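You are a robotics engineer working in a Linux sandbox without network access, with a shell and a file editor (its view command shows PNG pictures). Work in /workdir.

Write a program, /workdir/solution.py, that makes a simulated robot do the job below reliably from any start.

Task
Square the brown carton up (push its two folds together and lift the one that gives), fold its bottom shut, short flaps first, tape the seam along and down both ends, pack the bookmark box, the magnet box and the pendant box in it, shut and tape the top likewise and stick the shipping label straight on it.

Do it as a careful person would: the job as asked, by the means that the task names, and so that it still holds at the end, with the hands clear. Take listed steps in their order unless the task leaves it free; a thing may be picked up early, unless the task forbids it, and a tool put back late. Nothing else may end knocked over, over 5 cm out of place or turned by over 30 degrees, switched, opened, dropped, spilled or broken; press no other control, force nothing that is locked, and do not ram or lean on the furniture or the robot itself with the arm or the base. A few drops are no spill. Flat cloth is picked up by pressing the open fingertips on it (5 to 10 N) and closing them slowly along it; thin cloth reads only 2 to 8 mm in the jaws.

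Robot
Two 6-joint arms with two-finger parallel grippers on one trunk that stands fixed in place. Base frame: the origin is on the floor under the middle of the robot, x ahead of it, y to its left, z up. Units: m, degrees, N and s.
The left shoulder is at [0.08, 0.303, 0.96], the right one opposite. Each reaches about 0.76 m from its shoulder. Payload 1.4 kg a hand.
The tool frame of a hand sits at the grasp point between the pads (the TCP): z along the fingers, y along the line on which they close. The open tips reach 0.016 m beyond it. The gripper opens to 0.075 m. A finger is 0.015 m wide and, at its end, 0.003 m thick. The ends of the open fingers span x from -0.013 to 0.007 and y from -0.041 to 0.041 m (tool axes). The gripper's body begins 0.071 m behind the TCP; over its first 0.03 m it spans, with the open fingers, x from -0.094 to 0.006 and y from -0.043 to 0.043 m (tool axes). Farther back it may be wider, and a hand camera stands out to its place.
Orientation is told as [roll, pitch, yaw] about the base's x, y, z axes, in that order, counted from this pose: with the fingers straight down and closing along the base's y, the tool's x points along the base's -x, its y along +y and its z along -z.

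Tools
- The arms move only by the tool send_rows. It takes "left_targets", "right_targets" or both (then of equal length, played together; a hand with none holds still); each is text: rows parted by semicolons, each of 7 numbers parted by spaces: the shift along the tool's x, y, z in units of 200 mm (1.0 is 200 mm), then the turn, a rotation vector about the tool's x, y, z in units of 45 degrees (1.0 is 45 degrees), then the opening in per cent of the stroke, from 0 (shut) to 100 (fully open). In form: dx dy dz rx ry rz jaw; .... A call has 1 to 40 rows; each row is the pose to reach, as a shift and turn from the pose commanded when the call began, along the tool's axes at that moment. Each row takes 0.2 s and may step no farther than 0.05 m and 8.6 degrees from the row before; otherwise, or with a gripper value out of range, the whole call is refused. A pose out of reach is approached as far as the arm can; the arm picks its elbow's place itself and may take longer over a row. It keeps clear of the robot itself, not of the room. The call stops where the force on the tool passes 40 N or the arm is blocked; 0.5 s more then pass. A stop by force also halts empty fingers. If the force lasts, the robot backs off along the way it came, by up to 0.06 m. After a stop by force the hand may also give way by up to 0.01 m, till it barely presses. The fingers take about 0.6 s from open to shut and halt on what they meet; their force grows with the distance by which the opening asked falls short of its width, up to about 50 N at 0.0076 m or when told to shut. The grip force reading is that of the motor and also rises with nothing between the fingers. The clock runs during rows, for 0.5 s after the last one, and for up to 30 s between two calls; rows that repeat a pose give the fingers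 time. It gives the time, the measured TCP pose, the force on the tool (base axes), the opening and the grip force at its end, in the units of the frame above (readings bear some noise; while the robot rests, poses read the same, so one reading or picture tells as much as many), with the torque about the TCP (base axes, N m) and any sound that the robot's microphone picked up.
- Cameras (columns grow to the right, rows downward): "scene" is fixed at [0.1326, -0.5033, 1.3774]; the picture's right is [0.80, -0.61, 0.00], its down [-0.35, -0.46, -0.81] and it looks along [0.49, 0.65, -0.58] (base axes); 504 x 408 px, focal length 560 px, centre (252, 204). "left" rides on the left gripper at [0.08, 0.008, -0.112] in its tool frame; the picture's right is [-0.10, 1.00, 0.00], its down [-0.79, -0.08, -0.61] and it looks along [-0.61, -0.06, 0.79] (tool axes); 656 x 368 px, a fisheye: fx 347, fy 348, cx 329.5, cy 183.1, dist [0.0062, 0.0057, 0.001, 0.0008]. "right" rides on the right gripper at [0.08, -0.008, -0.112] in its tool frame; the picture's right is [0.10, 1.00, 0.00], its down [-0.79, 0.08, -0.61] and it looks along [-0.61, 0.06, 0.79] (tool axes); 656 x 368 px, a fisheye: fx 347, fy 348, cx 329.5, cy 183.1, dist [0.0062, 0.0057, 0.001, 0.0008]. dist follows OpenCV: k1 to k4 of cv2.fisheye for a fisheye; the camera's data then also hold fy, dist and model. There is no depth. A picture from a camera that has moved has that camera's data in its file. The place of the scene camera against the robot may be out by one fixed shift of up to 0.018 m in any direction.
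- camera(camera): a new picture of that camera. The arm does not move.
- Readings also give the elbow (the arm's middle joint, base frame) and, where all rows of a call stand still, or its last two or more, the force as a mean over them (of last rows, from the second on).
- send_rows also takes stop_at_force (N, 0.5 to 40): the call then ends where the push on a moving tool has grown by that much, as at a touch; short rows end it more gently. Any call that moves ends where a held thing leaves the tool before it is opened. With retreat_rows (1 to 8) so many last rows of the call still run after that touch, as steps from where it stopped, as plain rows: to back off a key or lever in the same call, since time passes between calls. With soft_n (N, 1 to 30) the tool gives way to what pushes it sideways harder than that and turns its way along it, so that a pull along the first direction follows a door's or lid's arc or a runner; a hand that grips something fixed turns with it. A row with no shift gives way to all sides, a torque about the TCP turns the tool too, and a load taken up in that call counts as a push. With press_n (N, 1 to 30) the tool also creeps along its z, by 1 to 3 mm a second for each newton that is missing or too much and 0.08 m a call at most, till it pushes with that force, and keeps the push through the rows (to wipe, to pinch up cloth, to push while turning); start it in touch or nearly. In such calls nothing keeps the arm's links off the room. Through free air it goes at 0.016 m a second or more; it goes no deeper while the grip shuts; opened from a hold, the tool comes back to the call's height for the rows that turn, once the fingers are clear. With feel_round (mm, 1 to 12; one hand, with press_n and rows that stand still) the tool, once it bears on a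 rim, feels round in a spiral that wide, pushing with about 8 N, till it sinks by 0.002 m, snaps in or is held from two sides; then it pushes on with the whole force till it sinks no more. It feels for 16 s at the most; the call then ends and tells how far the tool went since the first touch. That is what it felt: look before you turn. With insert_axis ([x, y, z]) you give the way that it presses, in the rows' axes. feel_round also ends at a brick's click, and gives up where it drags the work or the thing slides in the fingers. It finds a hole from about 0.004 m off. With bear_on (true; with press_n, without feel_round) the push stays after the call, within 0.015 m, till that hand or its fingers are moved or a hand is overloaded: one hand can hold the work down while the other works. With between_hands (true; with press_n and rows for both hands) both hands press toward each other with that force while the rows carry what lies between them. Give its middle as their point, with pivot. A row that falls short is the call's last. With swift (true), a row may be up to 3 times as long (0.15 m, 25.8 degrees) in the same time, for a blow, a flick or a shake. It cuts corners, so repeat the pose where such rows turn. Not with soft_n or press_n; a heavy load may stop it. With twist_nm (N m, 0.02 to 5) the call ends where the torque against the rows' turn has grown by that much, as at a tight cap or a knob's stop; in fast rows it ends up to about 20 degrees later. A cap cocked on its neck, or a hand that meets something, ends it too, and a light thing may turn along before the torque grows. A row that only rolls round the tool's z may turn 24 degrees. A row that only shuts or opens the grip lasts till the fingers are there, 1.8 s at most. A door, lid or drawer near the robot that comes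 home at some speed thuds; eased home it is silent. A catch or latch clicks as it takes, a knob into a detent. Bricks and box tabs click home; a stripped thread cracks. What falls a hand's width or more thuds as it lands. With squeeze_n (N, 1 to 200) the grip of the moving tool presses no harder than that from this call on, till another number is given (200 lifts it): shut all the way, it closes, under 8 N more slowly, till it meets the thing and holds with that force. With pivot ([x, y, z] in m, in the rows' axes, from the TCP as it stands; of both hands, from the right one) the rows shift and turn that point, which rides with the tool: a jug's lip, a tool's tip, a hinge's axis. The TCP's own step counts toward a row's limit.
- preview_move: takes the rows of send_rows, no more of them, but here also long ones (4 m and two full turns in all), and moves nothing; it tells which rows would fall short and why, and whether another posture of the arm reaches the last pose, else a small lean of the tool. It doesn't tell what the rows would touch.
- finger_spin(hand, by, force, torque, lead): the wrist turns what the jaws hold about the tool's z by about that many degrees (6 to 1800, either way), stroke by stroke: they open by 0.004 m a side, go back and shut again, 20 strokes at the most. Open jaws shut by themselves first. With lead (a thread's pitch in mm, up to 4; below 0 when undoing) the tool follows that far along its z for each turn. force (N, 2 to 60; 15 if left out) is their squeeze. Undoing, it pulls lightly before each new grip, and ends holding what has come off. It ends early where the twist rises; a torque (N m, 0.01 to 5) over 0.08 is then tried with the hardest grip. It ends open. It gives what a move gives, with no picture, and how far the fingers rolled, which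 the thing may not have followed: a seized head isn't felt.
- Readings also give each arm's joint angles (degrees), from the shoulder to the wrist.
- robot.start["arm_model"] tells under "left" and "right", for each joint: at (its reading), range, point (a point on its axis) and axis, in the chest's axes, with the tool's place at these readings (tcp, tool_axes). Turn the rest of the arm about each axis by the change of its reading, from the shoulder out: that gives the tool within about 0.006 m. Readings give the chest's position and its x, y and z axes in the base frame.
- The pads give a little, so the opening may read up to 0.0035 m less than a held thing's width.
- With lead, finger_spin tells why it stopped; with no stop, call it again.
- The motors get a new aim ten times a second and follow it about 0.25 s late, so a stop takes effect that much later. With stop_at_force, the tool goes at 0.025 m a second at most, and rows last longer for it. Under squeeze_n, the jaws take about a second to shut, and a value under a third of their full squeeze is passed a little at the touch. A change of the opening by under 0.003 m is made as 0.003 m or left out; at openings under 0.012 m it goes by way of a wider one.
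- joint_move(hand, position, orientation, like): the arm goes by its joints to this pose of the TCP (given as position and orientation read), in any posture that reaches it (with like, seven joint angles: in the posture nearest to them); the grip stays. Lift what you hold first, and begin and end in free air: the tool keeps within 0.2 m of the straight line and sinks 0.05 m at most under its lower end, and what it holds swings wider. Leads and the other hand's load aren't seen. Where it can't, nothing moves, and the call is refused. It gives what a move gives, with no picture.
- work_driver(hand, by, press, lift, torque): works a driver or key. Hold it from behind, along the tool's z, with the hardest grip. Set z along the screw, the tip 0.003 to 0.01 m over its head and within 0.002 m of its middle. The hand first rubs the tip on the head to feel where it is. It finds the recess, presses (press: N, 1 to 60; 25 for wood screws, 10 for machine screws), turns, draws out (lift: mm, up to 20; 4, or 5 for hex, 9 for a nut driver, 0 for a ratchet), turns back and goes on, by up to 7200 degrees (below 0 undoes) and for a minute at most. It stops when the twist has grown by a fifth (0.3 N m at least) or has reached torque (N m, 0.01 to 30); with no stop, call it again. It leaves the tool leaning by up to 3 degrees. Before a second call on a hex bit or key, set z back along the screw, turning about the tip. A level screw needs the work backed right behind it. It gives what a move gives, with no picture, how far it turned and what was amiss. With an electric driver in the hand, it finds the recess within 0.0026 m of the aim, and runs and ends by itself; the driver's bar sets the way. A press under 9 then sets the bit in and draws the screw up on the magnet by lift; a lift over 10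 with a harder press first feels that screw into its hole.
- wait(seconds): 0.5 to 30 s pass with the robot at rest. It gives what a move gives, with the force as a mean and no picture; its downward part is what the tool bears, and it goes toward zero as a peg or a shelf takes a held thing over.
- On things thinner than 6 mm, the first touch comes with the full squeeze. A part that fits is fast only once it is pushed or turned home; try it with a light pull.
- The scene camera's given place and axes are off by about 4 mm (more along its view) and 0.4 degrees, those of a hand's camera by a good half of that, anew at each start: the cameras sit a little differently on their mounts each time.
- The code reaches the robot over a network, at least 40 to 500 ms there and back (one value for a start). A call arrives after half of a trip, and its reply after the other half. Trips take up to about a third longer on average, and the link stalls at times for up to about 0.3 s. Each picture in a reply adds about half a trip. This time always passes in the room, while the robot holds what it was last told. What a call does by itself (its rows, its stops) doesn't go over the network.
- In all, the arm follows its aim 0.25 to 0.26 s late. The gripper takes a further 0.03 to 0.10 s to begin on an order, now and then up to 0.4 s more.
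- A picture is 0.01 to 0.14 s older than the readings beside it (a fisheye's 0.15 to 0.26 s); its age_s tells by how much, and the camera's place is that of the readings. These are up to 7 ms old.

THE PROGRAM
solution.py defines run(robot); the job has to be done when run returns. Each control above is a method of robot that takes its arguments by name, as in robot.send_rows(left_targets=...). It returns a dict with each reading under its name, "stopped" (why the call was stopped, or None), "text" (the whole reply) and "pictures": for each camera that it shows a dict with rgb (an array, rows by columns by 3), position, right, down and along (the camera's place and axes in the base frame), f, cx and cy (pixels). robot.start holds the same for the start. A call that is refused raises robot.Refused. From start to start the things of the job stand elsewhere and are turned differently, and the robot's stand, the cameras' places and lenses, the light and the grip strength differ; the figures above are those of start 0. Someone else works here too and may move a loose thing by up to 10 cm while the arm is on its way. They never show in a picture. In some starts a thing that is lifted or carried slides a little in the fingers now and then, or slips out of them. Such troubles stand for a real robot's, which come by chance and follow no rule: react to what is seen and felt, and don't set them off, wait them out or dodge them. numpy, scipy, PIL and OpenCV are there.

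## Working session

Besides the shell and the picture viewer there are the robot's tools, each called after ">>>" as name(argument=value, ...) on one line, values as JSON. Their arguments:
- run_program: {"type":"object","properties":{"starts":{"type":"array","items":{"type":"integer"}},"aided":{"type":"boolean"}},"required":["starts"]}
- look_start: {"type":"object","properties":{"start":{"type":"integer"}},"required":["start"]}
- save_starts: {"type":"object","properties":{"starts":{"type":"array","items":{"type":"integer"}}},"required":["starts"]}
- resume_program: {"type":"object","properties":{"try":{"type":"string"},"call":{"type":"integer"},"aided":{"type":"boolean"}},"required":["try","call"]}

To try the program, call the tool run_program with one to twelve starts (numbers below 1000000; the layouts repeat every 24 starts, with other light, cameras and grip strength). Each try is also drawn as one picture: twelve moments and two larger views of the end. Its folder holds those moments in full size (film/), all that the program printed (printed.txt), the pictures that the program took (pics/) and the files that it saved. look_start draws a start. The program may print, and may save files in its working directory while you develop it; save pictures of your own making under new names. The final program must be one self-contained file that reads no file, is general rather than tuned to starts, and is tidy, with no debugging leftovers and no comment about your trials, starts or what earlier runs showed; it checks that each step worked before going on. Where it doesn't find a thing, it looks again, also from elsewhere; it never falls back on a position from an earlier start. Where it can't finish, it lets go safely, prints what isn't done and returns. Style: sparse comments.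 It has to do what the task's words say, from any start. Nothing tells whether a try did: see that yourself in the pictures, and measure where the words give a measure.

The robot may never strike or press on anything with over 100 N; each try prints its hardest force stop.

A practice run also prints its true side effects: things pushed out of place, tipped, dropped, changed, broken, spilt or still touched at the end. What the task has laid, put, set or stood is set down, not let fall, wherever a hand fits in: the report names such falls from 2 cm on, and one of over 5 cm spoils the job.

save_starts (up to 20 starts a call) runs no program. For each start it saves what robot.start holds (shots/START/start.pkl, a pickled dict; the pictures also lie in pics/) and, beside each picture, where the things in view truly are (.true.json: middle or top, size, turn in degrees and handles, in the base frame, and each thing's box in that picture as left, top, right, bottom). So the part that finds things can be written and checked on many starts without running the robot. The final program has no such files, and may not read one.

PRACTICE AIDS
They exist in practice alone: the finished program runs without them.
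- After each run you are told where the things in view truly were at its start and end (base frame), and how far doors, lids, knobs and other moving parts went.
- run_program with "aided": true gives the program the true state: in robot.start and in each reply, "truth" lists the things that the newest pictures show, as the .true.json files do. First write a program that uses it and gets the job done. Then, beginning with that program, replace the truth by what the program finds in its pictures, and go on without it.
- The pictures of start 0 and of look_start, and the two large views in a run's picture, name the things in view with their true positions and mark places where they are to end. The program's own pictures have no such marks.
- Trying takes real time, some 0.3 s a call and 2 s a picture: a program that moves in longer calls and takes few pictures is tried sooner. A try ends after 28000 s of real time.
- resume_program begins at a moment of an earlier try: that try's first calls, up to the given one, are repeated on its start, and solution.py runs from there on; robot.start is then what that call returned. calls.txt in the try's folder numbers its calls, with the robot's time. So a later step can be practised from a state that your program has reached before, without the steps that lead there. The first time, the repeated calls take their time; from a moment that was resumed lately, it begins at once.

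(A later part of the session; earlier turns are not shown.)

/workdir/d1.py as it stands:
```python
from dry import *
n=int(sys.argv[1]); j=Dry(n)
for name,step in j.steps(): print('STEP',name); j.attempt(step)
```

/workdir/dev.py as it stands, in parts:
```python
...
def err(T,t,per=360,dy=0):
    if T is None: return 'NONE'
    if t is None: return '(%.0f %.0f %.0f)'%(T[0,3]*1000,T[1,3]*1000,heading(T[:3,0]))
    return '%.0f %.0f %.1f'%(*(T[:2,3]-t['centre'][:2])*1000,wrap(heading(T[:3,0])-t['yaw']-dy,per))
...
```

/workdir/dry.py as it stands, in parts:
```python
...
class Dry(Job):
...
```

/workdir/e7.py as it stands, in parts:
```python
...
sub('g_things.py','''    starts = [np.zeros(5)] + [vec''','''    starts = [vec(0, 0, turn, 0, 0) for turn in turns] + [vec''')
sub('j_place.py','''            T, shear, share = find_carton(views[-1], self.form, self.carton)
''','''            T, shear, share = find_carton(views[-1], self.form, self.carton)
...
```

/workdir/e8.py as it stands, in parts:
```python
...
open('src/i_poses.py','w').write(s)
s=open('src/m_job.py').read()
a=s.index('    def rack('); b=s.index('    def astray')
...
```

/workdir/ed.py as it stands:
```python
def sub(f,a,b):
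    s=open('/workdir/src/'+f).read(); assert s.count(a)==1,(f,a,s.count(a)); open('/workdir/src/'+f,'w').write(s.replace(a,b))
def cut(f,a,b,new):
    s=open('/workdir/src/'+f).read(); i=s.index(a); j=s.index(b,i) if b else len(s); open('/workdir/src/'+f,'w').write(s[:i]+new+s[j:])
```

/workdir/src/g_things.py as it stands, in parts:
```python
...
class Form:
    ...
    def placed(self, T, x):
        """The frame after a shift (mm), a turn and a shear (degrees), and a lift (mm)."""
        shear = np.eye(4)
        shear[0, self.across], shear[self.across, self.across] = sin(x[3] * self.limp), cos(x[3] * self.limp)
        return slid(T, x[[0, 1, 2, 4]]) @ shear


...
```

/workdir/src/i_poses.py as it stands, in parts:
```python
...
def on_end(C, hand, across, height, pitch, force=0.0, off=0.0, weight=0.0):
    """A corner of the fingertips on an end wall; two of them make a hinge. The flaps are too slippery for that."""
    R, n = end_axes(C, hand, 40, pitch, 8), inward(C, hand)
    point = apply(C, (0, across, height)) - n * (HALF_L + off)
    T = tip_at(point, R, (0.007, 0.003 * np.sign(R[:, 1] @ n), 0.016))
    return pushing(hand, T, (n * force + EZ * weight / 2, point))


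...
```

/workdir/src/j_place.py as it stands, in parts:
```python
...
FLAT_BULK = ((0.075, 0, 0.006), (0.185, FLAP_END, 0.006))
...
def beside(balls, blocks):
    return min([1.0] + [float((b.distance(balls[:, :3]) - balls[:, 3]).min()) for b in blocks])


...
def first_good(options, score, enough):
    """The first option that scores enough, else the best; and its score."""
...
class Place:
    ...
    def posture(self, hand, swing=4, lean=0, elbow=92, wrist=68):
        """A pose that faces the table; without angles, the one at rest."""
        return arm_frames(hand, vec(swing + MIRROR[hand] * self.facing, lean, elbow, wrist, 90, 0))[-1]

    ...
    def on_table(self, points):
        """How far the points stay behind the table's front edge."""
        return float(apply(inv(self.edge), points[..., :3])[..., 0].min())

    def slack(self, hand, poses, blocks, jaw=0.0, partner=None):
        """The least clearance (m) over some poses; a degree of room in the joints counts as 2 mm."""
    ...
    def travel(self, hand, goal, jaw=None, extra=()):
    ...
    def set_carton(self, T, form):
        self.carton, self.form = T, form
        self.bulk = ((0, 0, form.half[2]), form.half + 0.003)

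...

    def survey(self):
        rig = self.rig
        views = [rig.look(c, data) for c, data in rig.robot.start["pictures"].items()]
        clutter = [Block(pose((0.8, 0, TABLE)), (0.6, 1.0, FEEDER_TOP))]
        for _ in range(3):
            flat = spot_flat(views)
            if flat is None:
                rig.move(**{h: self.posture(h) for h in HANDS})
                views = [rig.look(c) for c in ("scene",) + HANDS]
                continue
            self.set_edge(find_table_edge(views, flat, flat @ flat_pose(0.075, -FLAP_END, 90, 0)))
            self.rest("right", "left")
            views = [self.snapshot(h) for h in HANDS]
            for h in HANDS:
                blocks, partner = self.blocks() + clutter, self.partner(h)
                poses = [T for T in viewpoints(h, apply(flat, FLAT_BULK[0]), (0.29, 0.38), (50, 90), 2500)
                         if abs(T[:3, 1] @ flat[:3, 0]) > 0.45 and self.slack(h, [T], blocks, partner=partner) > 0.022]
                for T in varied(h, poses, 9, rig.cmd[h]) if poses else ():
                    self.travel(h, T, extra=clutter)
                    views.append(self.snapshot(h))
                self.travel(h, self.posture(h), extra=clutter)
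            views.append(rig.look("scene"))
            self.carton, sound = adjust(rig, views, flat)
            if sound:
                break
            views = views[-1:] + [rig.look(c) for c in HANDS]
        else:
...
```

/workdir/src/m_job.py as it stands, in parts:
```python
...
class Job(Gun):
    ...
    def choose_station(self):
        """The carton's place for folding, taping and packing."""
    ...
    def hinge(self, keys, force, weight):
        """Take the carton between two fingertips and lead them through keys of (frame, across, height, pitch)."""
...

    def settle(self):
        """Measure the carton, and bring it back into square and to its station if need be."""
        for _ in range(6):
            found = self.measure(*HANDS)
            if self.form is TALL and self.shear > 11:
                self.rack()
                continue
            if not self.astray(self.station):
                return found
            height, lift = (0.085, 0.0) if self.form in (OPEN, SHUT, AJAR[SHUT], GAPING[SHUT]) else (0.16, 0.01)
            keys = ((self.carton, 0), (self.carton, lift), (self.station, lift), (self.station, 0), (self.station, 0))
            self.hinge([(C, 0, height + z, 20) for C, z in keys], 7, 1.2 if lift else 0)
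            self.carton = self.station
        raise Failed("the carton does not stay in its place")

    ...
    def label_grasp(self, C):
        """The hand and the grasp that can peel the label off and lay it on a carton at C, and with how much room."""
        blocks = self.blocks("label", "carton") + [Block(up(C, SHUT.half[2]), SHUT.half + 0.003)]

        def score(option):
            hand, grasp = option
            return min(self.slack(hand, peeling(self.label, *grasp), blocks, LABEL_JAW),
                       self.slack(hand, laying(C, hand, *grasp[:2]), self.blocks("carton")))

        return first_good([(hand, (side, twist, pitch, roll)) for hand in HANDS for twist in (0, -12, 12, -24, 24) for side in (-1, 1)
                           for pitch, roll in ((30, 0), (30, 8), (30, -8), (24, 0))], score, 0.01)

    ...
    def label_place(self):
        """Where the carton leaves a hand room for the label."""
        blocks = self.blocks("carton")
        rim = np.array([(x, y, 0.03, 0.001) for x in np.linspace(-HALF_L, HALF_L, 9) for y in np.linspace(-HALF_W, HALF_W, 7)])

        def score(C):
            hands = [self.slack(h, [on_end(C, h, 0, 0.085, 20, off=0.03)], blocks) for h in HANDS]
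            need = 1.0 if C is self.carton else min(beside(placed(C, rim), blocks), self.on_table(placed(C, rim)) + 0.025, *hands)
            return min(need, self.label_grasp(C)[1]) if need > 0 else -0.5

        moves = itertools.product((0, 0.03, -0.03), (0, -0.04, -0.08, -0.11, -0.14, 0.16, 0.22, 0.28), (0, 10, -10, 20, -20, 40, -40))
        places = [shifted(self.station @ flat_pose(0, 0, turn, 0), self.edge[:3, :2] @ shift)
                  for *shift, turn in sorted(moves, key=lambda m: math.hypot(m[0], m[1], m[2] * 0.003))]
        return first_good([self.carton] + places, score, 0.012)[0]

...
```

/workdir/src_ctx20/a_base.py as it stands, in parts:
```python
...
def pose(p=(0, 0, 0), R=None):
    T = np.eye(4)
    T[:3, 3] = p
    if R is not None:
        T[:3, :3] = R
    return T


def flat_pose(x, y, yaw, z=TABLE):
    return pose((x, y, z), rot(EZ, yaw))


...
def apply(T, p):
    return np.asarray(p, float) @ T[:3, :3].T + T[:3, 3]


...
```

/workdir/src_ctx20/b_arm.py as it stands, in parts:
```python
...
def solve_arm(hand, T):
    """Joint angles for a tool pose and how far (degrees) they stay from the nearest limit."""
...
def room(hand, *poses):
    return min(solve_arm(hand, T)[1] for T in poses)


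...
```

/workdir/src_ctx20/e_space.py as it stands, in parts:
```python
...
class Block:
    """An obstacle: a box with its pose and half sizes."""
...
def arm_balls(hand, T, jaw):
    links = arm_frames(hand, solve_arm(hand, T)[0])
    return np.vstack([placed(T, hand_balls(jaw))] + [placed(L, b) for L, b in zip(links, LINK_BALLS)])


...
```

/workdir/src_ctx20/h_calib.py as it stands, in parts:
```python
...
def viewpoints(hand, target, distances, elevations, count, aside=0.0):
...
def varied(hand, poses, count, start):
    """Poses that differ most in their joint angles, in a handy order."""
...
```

```bash
cd /workdir && sed -n 1,150p src/i_poses.py
```

```text
# ---------------------------------------------------------------- hand poses
# A carton frame lies on the table; its x runs along the seam to the robot's right, its y away from the robot.

TIP = vec(-0.003, 0, 0.016)
FOLD_TILT = {"left": 30, "right": 24}
FOLD_CORNER = {"left": 0.0028, "right": 0.0023}
FLOOR = 0.011


def up(T, height):
    return shifted(T, EZ * height)


def tip_at(point, R, spot=TIP):
    return pose(point - R @ spot, R)


def inward(C, hand):
    return -MIRROR[hand] * C[:3, 0]


def end_axes(C, hand, tilt, pitch, skew=0.0):
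    """Shut fingers at the hand's end of the carton, tilted away from it and pitched toward the robot."""
    upright = aim(inward(C, hand) * sin(tilt) - EZ * cos(tilt), -C[:3, 1])
    return rot(EZ, -MIRROR[hand] * skew) @ rot(C[:3, 0], pitch) @ upright


def at_fold(C, hand, along, height, extra_tilt=0.0):
    R = end_axes(C, hand, FOLD_TILT[hand] + extra_tilt, 20, 12)
    corner = (0.007, 0.003 * np.sign(R[:, 1] @ inward(C, hand)), 0.016)
    return tip_at(apply(C, (along, 0, height + FOLD_CORNER[hand])), R, corner)


def fold_at(angle):
    """Where the right fold stands, along and over the flat carton, with the end walls at this angle."""
    return 0.11 + 0.15 * cos(angle), 0.15 * (sin(angle) - sin(2))


def before_fold(C, hand, height, angle=2):
    along, raised = (FOLD_A - 0.011, 0) if hand == "left" else vec(0.016, 0) + fold_at(angle)
    return at_fold(C, hand, along, raised + height)


def on_flat(hand, along, across, pitch):
    """The shut fingers on top of the flat carton, in its frame."""
    return tip_at((along, across, np.interp(along, (FOLD_A, 0.04), (0.0068, 0.0122)) + 0.002), end_axes(np.eye(4), hand, 35, pitch))


def leaving_fold(C):
    return [at_fold(C, "left", along, height, 5) for along, height in ((-0.135, 0.04), (-0.17, 0.1), (-0.26, 0.16))]


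def on_ridge(C, angle, force):
    """The right fingers on the raised fold while the end walls stand at this angle."""
    point = apply(C, (0.1145 + 0.15 * cos(angle), 0, 0.007 + 0.15 * sin(angle)))
    slant = max(0, 115 - angle)
    push = -(EZ * cos(slant) + C[:3, 0] * sin(slant)) * force
    return pushing("right", tip_at(point, end_axes(C, "right", -40, 28), (-0.003, 0, 0.003)), (push, point))


def on_end(C, hand, across, height, pitch, force=0.0, off=0.0, weight=0.0):
    """A corner of the fingertips on an end wall; two of them make a hinge. The flaps are too slippery for that."""
    R, n = end_axes(C, hand, 40, pitch, 8), inward(C, hand)
    point = apply(C, (0, across, height)) - n * (HALF_L + off)
    T = tip_at(point, R, (0.007, 0.003 * np.sign(R[:, 1] @ n), 0.016))
    return pushing(hand, T, (n * force + EZ * weight / 2, point))


def racking(E, hand, shear, force=0.0, off=0.0):
    """A fingertip beside the middle of an end wall of the standing tube, whose long walls run askew by this angle."""
    s = MIRROR[hand]
    T = on_end(E @ pose(s * 0.11 * vec(cos(shear) - 1, sin(shear), 0)), hand, s * 0.035, 0.115, 22, off=off)
    point = apply(T, TIP)
    return pushing(hand, T, (unit((E[:3, 3] - point) * (1, 1, 0)) * force, point))


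FINGER_RIDGES = np.vstack([chain((x, s * 0.003, 0.016), (back, s * 0.0143, -0.025), 21) - TIP
                           for x, back in ((0.006, 0.008), (-0.012, -0.05)) for s in (-1, 1)])


def on_flap(hand, hinge, inside, angle, radius, R, force=0.0, off=0.0):
    """The fingers against the outside of a flap that has turned inward by this angle."""
    outside, outward = EZ * sin(angle) - inside * cos(angle), inside * sin(angle) + EZ * cos(angle)
    ridges = FINGER_RIDGES @ R.T
    deepest = (ridges[ridges @ outward < 0.075 - radius] @ outside).min()
    point = hinge + outward * radius + outside * (0.0035 + off)
    return pushing(hand, tip_at(point - outside * deepest, R), (-outside * force, point))


def stretch(C, hand):
    """From 0 to 1: how much a hand has to lean in order to reach the carton."""
    return np.clip((norm(C[:2, 3] - (0.06, -0.3 * MIRROR[hand])) - 0.6) / 0.05, 0, 1)


def on_short_flap(C, hand, deck, angle, force=0.0, off=0.0):
    """Past level the fingers move toward the crease, so that the camera stays above the long flaps."""
    n, radius, far = inward(C, hand), np.interp(angle, (105, 135, 160), (0.057, 0.044, 0.036)), stretch(C, hand)
    R = end_axes(C, hand, np.interp(angle, (0, 60, 110, 140), (30, 25, 14, 3)) + 9 * far, 20 + 10 * far)
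    return on_flap(hand, apply(C, (0, 0.01 * far - 0.012, deck - 0.0065)) - n * 0.11, n, angle, radius, R, force, off)


def on_long_flap(C, hand, deck, angle, force=0.0, off=0.0):
    """The left hand pushes the near flap, the right hand hooks the far one."""
    s = MIRROR[hand]
    R = end_axes(C, hand, 36, np.interp(angle, (0, 70), (33, 20)))
    hinge = apply(C, (s * np.interp(angle, (30, 80), (0, 0.012)), s * 0.075, deck - 0.0022))
    return on_flap(hand, hinge, -s * C[:3, 1], angle, 0.057, R, force, off)


def over_long_flap(C, hand, deck):
    """Above the upright flap; the right hand pitches on, which spares reach."""
    T = up(on_long_flap(C, hand, deck, 0, off=0.015), 0.037)
    return tip_at(apply(T, TIP), rot(C[:3, 0], 6 * (hand == "right")) @ T[:3, :3])


def astride(C, height, force=0.0, along=-0.07):
    """The open left fingers on both long flaps."""
    point, far = apply(C, (along, 0, height)), stretch(C, "left")
    ahead = rot(EZ, 22 * far) @ C[:3, 0] * (1 + 0.25 * far)
    return pushing("left", tip_at(point, aim(ahead - EZ, -ahead), (0.007, 0, 0.016)), (-EZ * force, point))


def steadying(C, height, style, force=0.0):
    """The shut left fingers on the top, out of the gun's way."""
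    along, across, bearing, slope, roll = style
    ahead, point = C[:3, 0] * cos(bearing) - C[:3, 1] * sin(bearing), apply(C, (along, across, height))
    R = aim(ahead * cos(slope) - EZ * sin(slope), -ahead) @ rot(EZ, roll)
    return pushing("left", tip_at(point, R), (-EZ * force, point))


# The gun's frame lies on the table under it. It is turned with one grasp and worked with the other.
GUN_WEIGHT, GUN_MASS, ROLLER = 4.7, vec(0.025, -0.005, 0.026), vec(0.1415, -0.0505, 0.029)
TURNING = pose((-0.058, -0.018, 0.024), aim(EX * sin(25) - EZ * cos(25), -EX))
WORKING = pose((-0.046, -0.018, 0.024), aim(-EZ, EX))
GUN_GRASPS = [TURNING, WORKING] + [pose(TURNING[:3, 3], aim(EX * sin(a) - EZ * cos(a), side * EX))
                                   for side, a in ((-1, 0), (-1, 40), (1, 20), (1, -15))]
GUN_BALLS = np.vstack([chain((-0.145, -0.018, 0.029, 0.017), (-0.02, -0.018, 0.029, 0.017), 6),
                       [(0.037 + 0.03 * cos(a), 0.0075 + 0.03 * sin(a), 0.029, 0.029) for a in range(0, 360, 45)],
                       [(0.095, -0.035, 0.029, 0.029), (*ROLLER, 0.024)]])


def bearing_gun(G, grasp, *loads):
    return pushing("right", G @ grasp, (EZ * GUN_WEIGHT, apply(G, GUN_MASS)), *loads)


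def upended(G, angle):
    """The gun raised about its nose."""
    return turned(G, apply(G, (0.15, 0, 0)) * (1, 1, 0) + EZ * TABLE, np.cross(EZ, G[:3, 0]), angle)
```

```bash
cd /workdir && cat > t101.py <<'E'
from dry import *
def f(n):
    with contextlib.redirect_stdout(io.StringIO()): j=Dry(n)
    flat=j.carton; j.gun=j.label=j.carton=None; j.boxes={}; j.wall=0.41
    clutter = [Block(pose((0.8, 0, TABLE)), (0.6, 1.0, FEEDER_TOP))]; o=[]
    for h in HANDS:
        blocks, partner = j.blocks() + clutter, j.partner(h)
        for rng in (((0.29,0.38),(50,90)),((0.33,0.45),(38,70))):
            poses = [T for T in viewpoints(h, apply(flat, FLAT_BULK[0]), *rng, 2500) if abs(T[:3, 1] @ flat[:3, 0]) > 0.45 and j.slack(h, [T], blocks, partner=partner) > 0.022]
            o.append(len(poses))
            if n==22 and poses: print(h,rng,np.array([solve_arm(h,T)[0].round() for T in varied(h,poses,9,j.rig.cmd[h])]))
    return f'{n}:{o}'
with Pool(2) as p: print(' '.join(p.map(f,range(24))))
E
python3 t101.py
```

```text
left ((0.33, 0.45), (38, 70)) [[  50.   56.   45.   55.   46.   40.]
 [  72.   42.   78.   17.   83.   80.]
 [  74.   55.   57.   26.  106. -104.]]
right ((0.29, 0.38), (50, 90)) [[-51.  31.  94.  77.  66.  37.]
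 [-13.  18.  96.  77.  95.  67.]
 [-13. -30. 137.  55.  92.  82.]
 [-72. -15. 140.  58.  53.  15.]
 [-23.   8. 111.  64.  97. -39.]
 [ 14. -13. 150.  37. 131. -63.]
 [-16. -21. 150.  30. 104. -94.]
 [ 15.  35. 106.  68. 133. -85.]
 [ 45.  28. 124.  77. 142. -33.]]
right ((0.33, 0.45), (38, 70)) [[ -14.  -10.  116.   74.  101.   -3.]
 [ -60.  -27.  134.   67.   74.  -50.]
 [ -29.   -8.  124.   55.   95. -104.]
 [   1.  -41.  136.   67.  120.  -83.]
 [  43.   15.  132.   64.  144.  -84.]
 [  24.  -13.  136.   65.  121.   45.]
 [  -3.  -33.  131.   63.   96.  101.]
 [ -41.  -20.  122.   71.   72.   55.]
 [ -95.    5.  120.   76.   41.  102.]]
0:[252, 231, 53, 118] 1:[140, 163, 257, 180] 2:[92, 151, 248, 191] 3:[145, 165, 251, 194] 4:[28, 76, 285, 235] 5:[55, 122, 266, 272] 6:[133, 182, 140, 182] 7:[110, 183, 118, 184] 8:[88, 167, 238, 206] 9:[5, 40, 104, 169] 10:[43, 110, 114, 177] 11:[99, 145, 228, 208] 12:[141, 163, 216, 208] 13:[25, 87, 254, 206] 14:[79, 140, 298, 185] 15:[100, 173, 230, 213] 16:[41, 88, 260, 236] 17:[12, 56, 355, 250] 18:[64, 146, 160, 210] 19:[141, 163, 216, 208] 20:[100, 150, 154, 186] 21:[67, 102, 428, 206] 22:[0, 3, 291, 151] 23:[32, 93, 151, 203]
```

```bash
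cd /workdir && cat > t102.py <<'E'
from dry import *
with contextlib.redirect_stdout(io.StringIO()): j=Dry(22)
flat=j.carton; j.gun=j.label=j.carton=None; j.boxes={}; j.wall=0.41
clutter = [Block(pose((0.8, 0, TABLE)), (0.6, 1.0, FEEDER_TOP))]; h='left'
blocks, partner = j.blocks() + clutter, j.partner(h)
print(j.rig.at['right'][:3,3],j.rig.at['left'][:3,3],j.posture('right')[:3,3],j.posture('left')[:3,3])
for rng in (((0.29,0.38),(50,90)),((0.33,0.45),(38,70))):
    P=list(viewpoints(h, apply(flat, FLAT_BULK[0]), *rng, 2500)); Q=[T for T in P if abs(T[:3, 1] @ flat[:3, 0]) > 0.45]
    print(len(P),len(Q),sum(j.slack(h,[T],blocks)>0.022 for T in Q),sum(j.slack(h,[T],blocks,partner=partner)>0.022 for T in Q))
    for sw in (-10,-25,-40):
        p2=arm_balls('right',j.posture('right',sw),0); print(' ',sw,sum(j.slack(h,[T],blocks,partner=p2)>0.022 for T in Q))
E
python3 t102.py; sed -n 1,46p src/b_arm.py
```

```text
[ 0.292 -0.502  1.035] [0.262 0.068 1.035] [ 0.292 -0.502  1.035] [0.262 0.068 1.035]
3 3 0 0
  -10 0
  -25 0
  -40 0
38 15 4 3
  -10 3
  -25 3
  -40 3
# ---------------------------------------------------------------- arm kinematics

MIRROR = {"left": -1.0, "right": 1.0}
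LOW = vec(-148, -88, 2, -88, 2, -118)
HIGH = vec(173, 118, 175, 88, 178, 118)
SHOULDER_Z = 0.96
UPPER, FORE, WRIST = 0.264, math.hypot(0.245, 0.06), 0.074
FORE_BEND = math.atan2(0.245, 0.06)
WRIST_TO_TCP = vec(0.044, 0, 0.1663)
STIFFNESS = vec(300, 300, 300, 13.6, 13.6, 12)


def solve_arm(hand, T):
    """Joint angles for a tool pose and how far (degrees) they stay from the nearest limit."""
    s = MIRROR[hand]
    R = T[:3, :3]
    w = T[:3, 3] - R @ WRIST_TO_TCP - (0.06, -0.3 * s, SHOULDER_Z)
    a1 = math.atan2(w[1], w[0])
    c, n = math.cos(a1), math.sin(a1)
    M = np.array([[c, n, 0], [-n, c, 0], [0, 0, 1]]) @ R @ DOWN
    pitch = math.atan2(M[0, 2], M[2, 2])
    a5 = math.asin(max(-1.0, min(1.0, M[1, 2])))
    a6 = -math.atan2(M[1, 0], M[1, 1])
    r = math.hypot(w[0], w[1]) - 0.02 + WRIST * math.sin(pitch)
    z = w[2] + WRIST * math.cos(pitch)
    d = math.hypot(r, z)
    over = max(0.0, d - (UPPER + FORE - 1e-4))
    d = max(d - over, 0.03)
    inner = math.acos((UPPER ** 2 + d * d - FORE ** 2) / (2 * UPPER * d))
    bend = math.acos((d * d - UPPER ** 2 - FORE ** 2) / (2 * UPPER * FORE))
    a2 = math.atan2(r, z) - inner
    a3 = bend - FORE_BEND
    q = np.degrees([s * a1, a2, a3, pitch - a2 - a3, s * a5, s * a6]) + (0, 0, 90, 90, 90, 0)
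    q[3] = wrap(q[3])
    room = min((q - LOW).min(), (HIGH - q).min(), math.degrees(bend) - 15 - over * 500, (norm(w) - 0.16) * 500)
    return q, float(room)


def arm_frames(hand, q):
    """Poses of the upper arm, the forearm, the wrist's first link and the tool."""
    s = MIRROR[hand]
    R = rot(EZ, s * q[0])
    upper = pose(vec(0.06, -0.3 * s, SHOULDER_Z) + R @ (0.02, 0, 0), R @ rot(EY, q[1]))
    fore = upper @ pose((0, 0, UPPER), rot(EY, q[2] - 90))
    wrist = fore @ pose((0.245, 0, 0.06), rot(EY, q[3] - 90))
    R = rot(EX, -s * (q[4] - 90)) @ rot(EZ, -s * q[5]) @ DOWN
```

```bash
cd /workdir && python3 - <<'E'
from ed import *
cut('j_place.py','''                blocks, partner = self.blocks() + clutter, self.partner(h)
                poses = [T for T in viewpoints''','''                    self.travel(h, T, extra=clutter)''','''                for T in self.outlooks(h, flat, self.blocks() + clutter):
''')
sub('j_place.py','''    def survey(self):
''','''    def outlooks(self, hand, flat, blocks):
        """Varied poses from which a hand sees the flat carton; low and distant ones only if need be."""
        poses, partner = [], self.partner(hand)
        for where in (((0.29, 0.38), (50, 90), 2500), ((0.31, 0.41), (44, 75), 5000), ((0.33, 0.45), (37, 60), 25000)):
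            if len(poses) < 25:
                poses += [T for T in viewpoints(hand, apply(flat, FLAT_BULK[0]), *where)
                          if abs(T[:3, 1] @ flat[:3, 0]) > 0.45 and self.slack(hand, [T], blocks, partner=partner) > 0.022]
        return varied(hand, poses, 9, self.rig.cmd[hand]) if poses else []

    def survey(self):
''')
E
sed -n '/def survey/,/def widen/p' src/j_place.py | sed -n 10,22p; cat > t101.py <<'E'
from dry import *
for n in (22,9,17):
    with contextlib.redirect_stdout(io.StringIO()): j=Dry(n)
    flat=j.carton; j.gun=j.label=j.carton=None; j.boxes={}; j.wall=0.41
    clutter = [Block(pose((0.8, 0, TABLE)), (0.6, 1.0, FEEDER_TOP))]; t=time.time()
    print(np.array([solve_arm('left',T)[0].round() for T in j.outlooks('left',flat,j.blocks()+clutter)]),time.time()-t)
E
python3 t101.py; cat go.sh; cat dev.py
```

```text
                continue
            self.set_edge(find_table_edge(views, flat, flat @ flat_pose(0.075, -FLAP_END, 90, 0)))
            self.rest("right", "left")
            views = [self.snapshot(h) for h in HANDS]
            for h in HANDS:
                for T in self.outlooks(h, flat, self.blocks() + clutter):
                    self.travel(h, T, extra=clutter)
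                    views.append(self.snapshot(h))
                self.travel(h, self.posture(h), extra=clutter)
            views.append(rig.look("scene"))
            self.carton, sound = adjust(rig, views, flat)
            if sound:
                break
[[  73.   52.   42.   59.  100.  -33.]
 [  74.   62.   45.   33.  104.  -97.]
 [  62.   48.   61.   30.   85. -107.]
 [  74.   49.   73.   10.  104. -104.]
 [  68.   28.  106.  -10.   97. -105.]
 [  50.   54.   52.   50.   45.   40.]
 [  67.   62.   43.   38.   77.   68.]
 [  72.   41.   67.   36.   81.   70.]
 [  64.   38.   84.   16.   69.   71.]] 3.041132926940918
[[  32.   56.   65.   25.   47.   70.]
 [  42.   44.   74.   25.   68.   81.]
 [  56.   46.   63.   37.   94.  100.]
 [  35.   56.   41.   56.   55.   87.]
 [  54.   48.   59.   40.  108.  -83.]
 [  63.   52.   72.   17.  127.  -91.]
 [  71.   45.   91.   -1.  142. -101.]
 [  73.   63.   54.   32.  149.  -98.]
 [  53.   40.   92.    1.  104.  -98.]] 0.736807107925415
[[  56.   39.   61.   64.   99.  -15.]
 [  31.   54.   48.   69.   48.   44.]
 [  49.   60.   41.   61.   81.   56.]
 [  44.   33.   91.   25.   70.   68.]
 [  75.   67.   42.   59.  144.  -82.]
 [  75.   34.   92.   24.  138. -101.]
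 [  55.   34.   96.   13.  101. -104.]
 [  66.   28.  128.  -29.  123. -107.]
 [  50.   52.   51.   54.   91. -105.]] 0.7966020107269287
#!/bin/bash
# go.sh [rundir tag [upto]]
cd /workdir
if [ -z "$1" ]; then A=""; else R=$(basename $(ls -d runs/$1_* | head -1)); [ -n "$4" ] && R=$1_start$4; A=",('$R','$2'),${3:-99}"; python3 -c "
import sys; sys.path.insert(0,'/workdir')
from dev import *
print('$R call',pickle.load(open('/workdir/runs/$R/state_$2.pkl','rb'))[0])"; fi
cat > solution.py <<E
import sys; sys.path.insert(0,'/workdir')
from dev import *
def run(robot):
    devrun(robot$A)
E
# development loader: everything in src/ in one namespace, plus logging against the truth
import glob, pickle, json, os, sys, time, atexit, traceback
os.environ['OMP_NUM_THREADS']=os.environ['OPENBLAS_NUM_THREADS']='1'
for _f in sorted(glob.glob('/workdir/src/*.py')):
    exec(compile(open(_f).read(), _f, 'exec'))
cv2.setNumThreads(1)
np.set_printoptions(precision=3, suppress=True, linewidth=170)
KNOWN={}
def to_rpy(R): return Rotation.from_matrix(R @ DOWN).as_euler("xyz", degrees=True)
FORMS=[None,TUBE,TALL,UPTURNED,OPEN,SHUT,AJAR[UPTURNED],AJAR[SHUT],LYING,GAPING[UPTURNED],GAPING[SHUT]]
def truth(reply):
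    t = reply.get('truth') or []
    if isinstance(t, dict): t = t['things']
    d = {x['name'].replace('brown carton ', ''): x for x in t}
    KNOWN.update(d); return d
def start_truth(n):
    T = {}
    for s in (n % 24, n % 24 + 24):
        for c in ('scene', 'left', 'right'):
            f = f'/workdir/shots/{s}/pics/000_{c}.true.json'
            if os.path.exists(f):
                for t in json.load(open(f))['things']: T[t['name'].replace('brown carton ', '')] = t
    return T
def angles(d=None):
    d=KNOWN if d is None else d
    return ' '.join(f"{''.join(w[0] if w!='back' else 'k' for w in k.split()[:-1])}{'W' if k.endswith('wall') else ''}={v['now']:.0f}" for k, v in sorted(d.items()) if k=='left wall' or 'flap' in k and abs(v['now'])>2)
def kframe(d=None):
    d=KNOWN if d is None else d
    l,r=vec(*d['left wall']['centre']),vec(*d['right wall']['centre'])
    u=unit(r-l); v=-unit(d['left wall']['axis']); v=unit(v-u*(u@v))
    return pose((l+r)/2,np.c_[u,v,np.cross(u,v)])
def err(T,t,per=360,dy=0):
    if T is None: return 'NONE'
    if t is None: return '(%.0f %.0f %.0f)'%(T[0,3]*1000,T[1,3]*1000,heading(T[:3,0]))
    return '%.0f %.0f %.1f'%(*(T[:2,3]-t['centre'][:2])*1000,wrap(heading(T[:3,0])-t['yaw']-dy,per))
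def keep(v,name):
    pickle.dump(v.__dict__,open(name+'.pkl','wb')); cv2.imwrite(name+'.png',v.rgb[...,::-1])
def load(f):
    v=View.__new__(View); v.__dict__=pickle.load(open(f,'rb')); return v
def ortho(v,T,xr,yr,res=0.0005,grid=0.02):
    xs=np.arange(xr[0],xr[1],res);ys=np.arange(yr[1],yr[0],-res)
    P=np.stack([*np.meshgrid(xs,ys),np.zeros((len(ys),len(xs)))],-1)
    uv=v.project(apply(T,P)).astype(np.float32)
    return cv2.remap(v.rgb[...,::-1],uv[...,0],uv[...,1],cv2.INTER_CUBIC).copy()
class Counted:
    # counts calls, keeps the truth and the replies' texts
    def __init__(self,robot,n0=0):
        self._r=robot; self.n=n0; self.start=robot.start; self.Refused=robot.Refused; self.txt=open('texts.txt','w'); truth(robot.start)
    def __getattr__(self,name):
        def call(**kw):
            self.n+=1
            r=getattr(self._r,name)(**kw); truth(r)
            odd={k:v for k,v in r.items() if not k.startswith(('left_','right_','chest')) and 'joints allow' not in k and k not in('t','stopped','text','pictures','truth','arm_model','stops so far') and v!='rip'}
            if r.get('stopped'): odd['stopped']=r['stopped']
            if name!='camera': self.txt.write(f'#{self.n} {name} '+r['text']+'\n'); self.txt.flush()
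            if odd and name!='camera': print(f'   !#{self.n}',str(odd)[:200])
            return r
        return call
def st(rig, tag='', hands=HANDS):
    s = f"[#{rig.robot.n} {rig.last['t']:.0f}s] {tag}"
    for h in hands:
        s += f" | {h[0]} p={rig.at[h][:3,3]} e={((rig.at[h][:3, 3] - rig.cmd[h][:3, 3]) * 1000).round(0)} F={rig.force(h)} o={rig.opening(h)*1000:.1f}"
    print(s)
def save(job,tag):
    r=job.rig.robot; job.rig.robot=None; job.rig.__dict__.pop('seen',None)
    pickle.dump((r.n,{k:(FORMS.index(v) if k=='form' else v) for k,v in job.__dict__.items() if k!='rig'},job.rig.__dict__,dict(KNOWN)),open(f'state_{tag}.pkl','wb')); job.rig.robot=r
    print(f'== {tag} done at call {r.n}, {job.rig.last["t"]:.0f} s')
def begin(robot,cls,resume=None):
    sys.stdout=open('log.txt','w',buffering=1)
    if not resume: return cls(Counted(robot))
    n,a,b,known=pickle.load(open(f'/workdir/runs/{resume[0]}/state_{resume[1]}.pkl','rb'))
    job=cls.__new__(cls); job.folded=0.0; job.__dict__.update(a); job.rig=Rig.__new__(Rig); job.rig.__dict__.update(b); job.rig.robot=Counted(robot,n); KNOWN.update(known)
    if isinstance(job.form,int): job.form=FORMS[job.form]
    return job
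def report(job):
    s='   '
    K=KNOWN
    if job.carton is not None and job.form is None: s+='flat '+err(job.carton,K.get('brown carton'))
    elif job.carton is not None:
        try:
            T=kframe(); d=apply(inv(job.carton),T[:3,3])*1000
            s+='carton true-in-frame %s yaw %.1f z-axis %s'%(d.round(0),wrap(heading(T[:3,0])-heading(job.carton[:3,0]),180),T[:3,2].round(2))
        except Exception as e: s+=repr(e)
    s+=' '+angles()+' | '+' '.join(k[0]+' '+err(T,K.get(k+' box'),90)+' |' for k,T in job.boxes.items())+' gun '+err(job.gun,K.get('red tape gun'))
    print(s)
def devrun(robot,resume=None,upto=99,before=None):
    job=begin(robot,Job,resume); job.report=None; del job.report
    first=0 if not resume else int(resume[1])+1
    try:
        if before: before(job)
        for i,(name,step) in enumerate(job.steps()):
            if first<=i<=upto:
                t=time.process_time(); print('--',i,name,time.strftime('%H:%M:%S'))
                job.attempt(step); job.rig.look('scene'); report(job); print('   cpu %.0f'%(time.process_time()-t)); save(job,str(i))
    except Exception:
        print('\n'.join(l for l in traceback.format_exc().splitlines() if l.startswith('  File') or not l.startswith(' '))[-700:]); st(job.rig,'END'); job.rig.look('scene'); report(job)
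    return job
def picview(png,cast=None):
    d=json.load(open(png[:-4]+'.json')); d['rgb']=cv2.imread(png)[...,::-1]
    return View(d,cast)
def runviews(run,rig):
    # (name, view) for every picture of a run, posed as the rig would
    import re
    R=sorted(glob.glob('/workdir/runs/'+run+'*'))[-1]; reads=[]
    for blk in re.split(r'(?m)^#',open(R+'/texts.txt').read())[1:]:
        g=lambda k:eval(re.search(k+r': (.*)',blk)[1])
        reads.append({h:(pose(g(h+'_position'),from_rpy(g(h+'_orientation'))),g(h+'_opening')) for h in HANDS})
    for f in sorted(glob.glob(R+'/pics/*.png'),key=lambda f:int(os.path.basename(f).split('_')[0])):
        cam=f[:-4].split('_')[-1]
        if cam=='scene': continue
        d=json.load(open(f[:-4]+'.json')); d['rgb']=cv2.imread(f)[...,::-1]
        r=min(reads,key=lambda r:norm(apply(r[cam][0],(0.08,-0.008*MIRROR[cam],-0.112))-d['position']))
        for h in HANDS: rig.read[h]=r[h][0]; rig.at[h]=rig.corrected(h,r[h][0]); rig.last[h+'_opening']=r[h][1]
        yield os.path.basename(f)[:-4],rig.look(cam,d)
def loadjob(run,tag):
    n,a,b,known=pickle.load(open(sorted(glob.glob('/workdir/runs/'+run+'*'))[-1]+f'/state_{tag}.pkl','rb'))
    job=Job.__new__(Job); job.__dict__.update(a); job.rig=Rig.__new__(Rig); job.rig.__dict__.update(b); KNOWN.update(known)
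    if isinstance(job.form,int): job.form=FORMS[job.form]
    return job
def overlay(v,P,name):
    im=v.rgb[...,::-1].copy(); im[v.hidden>0.5]//=2
    for u in v.project(P): cv2.circle(im,(int(round(u[0]*16)),int(round(u[1]*16))),12,(0,255,0),-1,shift=4)
    cv2.imwrite(name,im)
def surveyed(run,start):
    # calibrate offline on the survey pictures of a run
    class R: pass
    r=R(); r.start=pickle.load(open(f'/workdir/shots/{start%24}/start.pkl','rb')); rig=Rig(r)
    named=list(runviews(f'{run}_start{start}',rig))[:26]; views=[v for _,v in named]
    T,ok=adjust(rig,views[:22],spot_flat(views[:3]))
    for v in views: rig.repose(v)
    return rig,named,T
def true_roller(job):
    job.rig.look('scene'); g=KNOWN['red tape gun']; c,h=vec(*g['centre']),vec(*g['handles'][0])
    K=kframe(); mid=K[:3,3]; C=job.carton
    G=job.rig.at['right']@inv(WORKING); mine=math.degrees(math.acos(G[2,2]))
    lat=(c-mid)@C[:3,1]+0.14*sin(g['tilt']-90)
    return 'true lat %.0f (mine %.0f) tilt %d (mine %.1f) handle lat %.0f (mine %.0f) low %.0f'%(lat*1000,job.roller()[1]*1000,g['tilt'],mine,(h-mid)@C[:3,1]*1000,apply(inv(C)@G,(-0.086,-0.018,0.029))[1]*1000,(g['foot_top_z'][0]-TABLE)*1000)
_tr=true_roller
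def true_roller(job):
    try: return _tr(job)
    except KeyError: return 'no truth'
def contacts(rig):
    s=''
    for h in HANDS:
        w=KNOWN[h+' wall']; c=vec(*w['centre']); e2=unit(vec(*w['pivot'])-c)*(1 if h=='left' else -1)
        v=unit(vec(*KNOWN[h+' top flap']['centre'])-KNOWN[h+' bottom flap']['centre']) if 0 else -unit(w['axis']); n=np.cross(v,e2)
        s+=' | '+h[0]+' '+' '.join(str(((apply(rig.at[h],(x,0.003*np.sign(rig.at[h][:3,1]@n)*-MIRROR[h],0.016))-c)@np.c_[n,v,e2]*1000).round(0)) for x in (0.007,-0.013))
    return s
```

```bash
cd /workdir && python3 - <<'E'
from ed import *
sub('m_job.py','''    def settle(self):
''','''    def end_hold(self, C, blocks):
        """How far toward the robot the end walls have to be taken, and with how much room."""
        def score(across):
            return min(max(self.slack(h, [on_end(C, h, across, 0.085, p, off=0.025)], blocks) for p in (20, 32, 44)) for h in HANDS)

        return first_good((0, -0.025, -0.045), score, 0.012)

    def settle(self):
''')
sub('m_job.py','''            self.hinge([(C, 0, height + z, 20) for C, z in keys], 7, 1.2 if lift else 0)
''','''            across = 0 if lift else min(self.end_hold(C, BODY)[0] for C in (self.carton, self.station))
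            self.hinge([(C, across, height + z, 20) for C, z in keys], 7, 1.2 if lift else 0)
''')
cut('m_job.py','''            hands = [self.slack(h, [on_end(C, h, 0, 0.085, 20, off=0.03)]''','''            return min(need, self.label_grasp(C)[1])''','''            there = placed(C, rim)
            need = 1.0 if C is self.carton else min(beside(there, blocks), self.on_table(there) + 0.025, self.end_hold(C, blocks)[1])
''')
E
cat > t100.py <<'E'
from dry import *
with contextlib.redirect_stdout(io.StringIO()): j=Dry(22); j.choose_station()
j.boxes={}; j.set_carton(j.station,SHUT)
t=time.time(); C=j.label_place(); print(err(C,None),j.label_grasp(C),time.time()-t)
blocks=j.blocks('carton')
rim = np.array([(x, y, 0.03, 0.001) for x in np.linspace(-HALF_L, HALF_L, 9) for y in np.linspace(-HALF_W, HALF_W, 7)])
print(j.end_hold(C,blocks),beside(placed(C, rim), blocks), j.on_table(placed(C, rim)))
C=flat_pose(0.54,-0.094,-129)
for a in (0,-0.025,-0.045): print([(round(room('left',on_end(C,'left',a,0.085,p,off=0.025))),solve_arm('left',on_end(C,'left',a,0.085,p,off=0.025))[0].round()) for p in (8,20,32,44)])
E
python3 t100.py
```

```text
(450 -230 -129) (('right', (1, 12, 24, 0)), -0.00031796437482552165) 19.265610694885254
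(0, 0.029141174572377873) 0.08202519973211868 0.03157788259636629
[(-92, array([ 17.,  82.,  16.,  86.,  49., -18.])), (-71, array([ 16.,  81.,  16.,  76.,  47., -19.])), (-49, array([ 16.,  81.,  16.,  64.,  43., -19.])), (-26, array([ 15.,  82.,  16.,  51.,  40., -18.]))]
[(-81, array([ 16.,  82.,  16.,  87.,  50., -19.])), (-60, array([ 15.,  81.,  16.,  77.,  46., -20.])), (-38, array([ 15.,  81.,  16.,  65.,  43., -20.])), (-16, array([ 14.,  82.,  16.,  52.,  40., -19.]))]
[(-73, array([ 15.,  81.,  16.,  88.,  50., -20.])), (-51, array([ 15.,  81.,  16.,  78.,  46., -21.])), (-29, array([ 14.,  81.,  16.,  66.,  43., -22.])), (8, array([ 13.,  71.,  37.,  42.,  39., -21.]))]
```

```bash
cd /workdir && sed -i 's/blocks) for p in (20, 32, 44)) for h in HANDS)/blocks) for p in (20, 36, 52)) for h in HANDS)/' src/m_job.py && python3 t100.py | head -2; python3 d1.py 22 | grep "STEP\|OUT\|NOVIEW\|label\|Failed\|pitches" | cut -c1-150 | tail -8; ./go.sh
```

```text
(450 -230 -129) (('right', (1, 12, 24, 0)), -0.00031796437482552165) 18.88245153427124
(0, 0.03508334336289852) 0.08202519973211868 0.03157788259636629
OUT OF REACH right [ 15.  25. 132. -34. 132. 118.]
OUT OF REACH right [ 15.  23. 131. -32. 132. 118.]
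OUT OF REACH right [ 15.  22. 131. -30. 132. 118.]
OUT OF REACH right [ 15.  20. 131. -28. 132. 118.]
OUT OF REACH right [ 15.  19. 130. -27. 132. 118.]
OUT OF REACH right [ 15.  17. 129. -25. 132. 118.]
OUT OF REACH right [ 15.  16. 129. -23. 132. 118.]
STEP clearing the hands
```

```bash
cd /workdir && cat src/e_space.py | sed -n 1,70p; cat > t103.py <<'E'
from dry import *
with contextlib.redirect_stdout(io.StringIO()): j=Dry(22); j.choose_station()
j.boxes={}; j.set_carton(j.station,SHUT)
blocks=j.blocks('carton')
C=flat_pose(0.54,-0.094,-129)
for a in (0,-0.025,-0.045): print([[(round(room(h,on_end(C,h,a,0.085,p,off=0.025))),round(1000*j.slack(h,[on_end(C,h,a,0.085,p,off=0.025)],blocks))) for p in (-10,4,20,36,44,52)] for h in HANDS])
E
python3 t103.py
```

```text
# ---------------------------------------------------------------- clearance

class Block:
    """An obstacle: a box with its pose and half sizes."""

    def __init__(self, T, half):
        self.T, self.half = T, np.asarray(half, float)

    def distance(self, points):
        d = np.abs((points - self.T[:3, 3]) @ self.T[:3, :3]) - self.half
        return np.linalg.norm(np.maximum(d, 0), axis=-1) + np.minimum(d.max(-1), 0)


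def chain(a, b, n):
    return np.linspace(np.asarray(a, float), np.asarray(b, float), n)


def hand_balls(jaw):
    """Balls (x, y, z, radius) in tool axes that cover the hand behind its fingertips."""
    parts = [chain((-0.044, 0, -0.1, 0.03), (-0.044, 0, -0.17, 0.036), 4),
             chain((0, 0, -0.135, 0.008), (0.08, 0, -0.112, 0.018), 4)]
    for s in (-1, 1):
        inner, outer = s * (jaw / 2 + 0.003), s * (jaw / 2 + 0.017)
        parts += [chain((0.004, inner, -0.005, 0.005), (0.003, outer, -0.058, 0.006), 4),
                  chain((-0.028, inner, -0.005, 0.004), (-0.048, inner, -0.027, 0.004), 2),
                  chain((-0.074, inner, -0.039, 0.004), (-0.102, inner, -0.05, 0.004), 2),
                  chain((-0.025, outer, -0.058, 0.006), (-0.1, outer, -0.058, 0.006), 4),
                  chain((-0.002, s * 0.037, -0.077, 0.009), (-0.088, s * 0.037, -0.077, 0.009), 5)]
    return np.vstack(parts)


def hand_hulls(jaw):
    """Corners of the two fingers and of the hand's body, in tool axes."""
    finger = vec((0.008, 0, 0.016), (-0.013, 0, 0.016), (0.008, 0.003, 0.016), (0.008, 0.022, -0.053),
                 (0.008, 0, -0.06), (-0.105, 0, -0.047), (-0.1, 0.022, -0.055)) + (0, jaw / 2, 0)
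    body = [(x, y, z) for x in (-0.105, 0.008) for y in (-0.048, 0.048) for z in (-0.068, -0.1)]
    return finger, finger * (1, -1, 1), np.array(body)


def placed(T, balls):
    return np.column_stack([apply(T, balls[:, :3]), balls[:, 3]])


LINK_BALLS = (chain((0, 0, 0.05, 0.048), (0, 0, UPPER, 0.05), 5),
              np.vstack([chain((0, 0, 0.055, 0.048), (0.245, 0, 0.06, 0.042), 6)]),
              chain((0, 0, -0.07, 0.04), (0.06, 0, -0.07, 0.038), 3))


def arm_balls(hand, T, jaw):
    links = arm_frames(hand, solve_arm(hand, T)[0])
    return np.vstack([placed(T, hand_balls(jaw))] + [placed(L, b) for L, b in zip(links, LINK_BALLS)])


def clearance(balls, blocks):
    gaps = [balls[:, 2] - TABLE] + [b.distance(balls[:, :3]) for b in blocks]
    return float((np.min(gaps, 0) - balls[:, 3]).min())


def apart(a, b):
    d = np.linalg.norm(a[:, None, :3] - b[None, :, :3], axis=-1)
    return float((d - a[:, None, 3] - b[None, :, 3]).min())


def other(hand):
    return HANDS[hand == "left"]


def joint_line(hand, qa, qb, step=4.0):
    n = max(1, math.ceil(np.abs(qb - qa).max() / step))
    return [arm_frames(hand, qa + (qb - qa) * i / n)[-1] for i in range(1, n + 1)]
[[(-122, -244), (-99, -199), (-71, -142), (-41, -82), (-26, -53), (-9, -17)], [(53, 56), (47, 59), (38, 60), (29, 59), (25, 51), (22, 44)]]
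[[(-111, -222), (-88, -177), (-60, -120), (-30, -61), (-16, -32), (19, -134)], [(50, 57), (42, 60), (34, 61), (26, 51), (22, 44), (19, 38)]]
[[(-102, -204), (-79, -159), (-51, -103), (-22, -44), (8, -140), (30, -133)], [(46, 58), (38, 60), (30, 60), (23, 46), (20, 40), (17, 34)]]
```

```bash
cd /workdir && python3 - <<'E'
from ed import *
sub('m_job.py','for pitch, roll in ((30, 0), (30, 8), (30, -8), (24, 0))], score, 0.01)','for pitch in (30, 24) for roll in (0, 8, -8)], score, 0.01)')
cut('m_job.py','    def end_hold','    def settle','')
sub('m_job.py','''            across = 0 if lift else min(self.end_hold(C, BODY)[0] for C in (self.carton, self.station))
            self.hinge([(C, across, height''','''            self.hinge([(C, 0, height''')
cut('m_job.py','''            there = placed(C, rim)
            need = 1.0''','''            return min(need, self.label_grasp(C)[1])''','''            hands = [self.slack(h, [on_end(C, h, 0, 0.085, 20, off=0.03)], blocks) for h in HANDS]
            need = 1.0 if C is self.carton else min(beside(placed(C, rim), blocks), self.on_table(placed(C, rim)) + 0.025, *hands)
''')
sub('m_job.py','(0, -0.04, -0.08, -0.11, -0.14, 0.16, 0.22, 0.28), (0, 10, -10, 20, -20, 40, -40))','(0, -0.04, -0.08, -0.11, -0.14), range(-40, 41, 10))')
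E
sed -i 's/print(j.end_hold(C,blocks),/print(/' t100.py; python3 t100.py | head -2; python3 d1.py 22 | grep "STEP\|OUT\|NOVIEW\|label\|Failed\|pitches" | cut -c1-150 | tail -8; ./go.sh
```

```text
(428 -209 -119) (('right', (1, 12, 24, 0)), -0.00031796437482552165) 19.17252254486084
0.1057012348932313 -0.015529795784400446
OUT OF REACH right [ 15.  25. 132. -34. 132. 118.]
OUT OF REACH right [ 15.  23. 131. -32. 132. 118.]
OUT OF REACH right [ 15.  22. 131. -30. 132. 118.]
OUT OF REACH right [ 15.  20. 131. -28. 132. 118.]
OUT OF REACH right [ 15.  19. 130. -27. 132. 118.]
OUT OF REACH right [ 15.  17. 129. -25. 132. 118.]
OUT OF REACH right [ 15.  16. 129. -23. 132. 118.]
STEP clearing the hands
```

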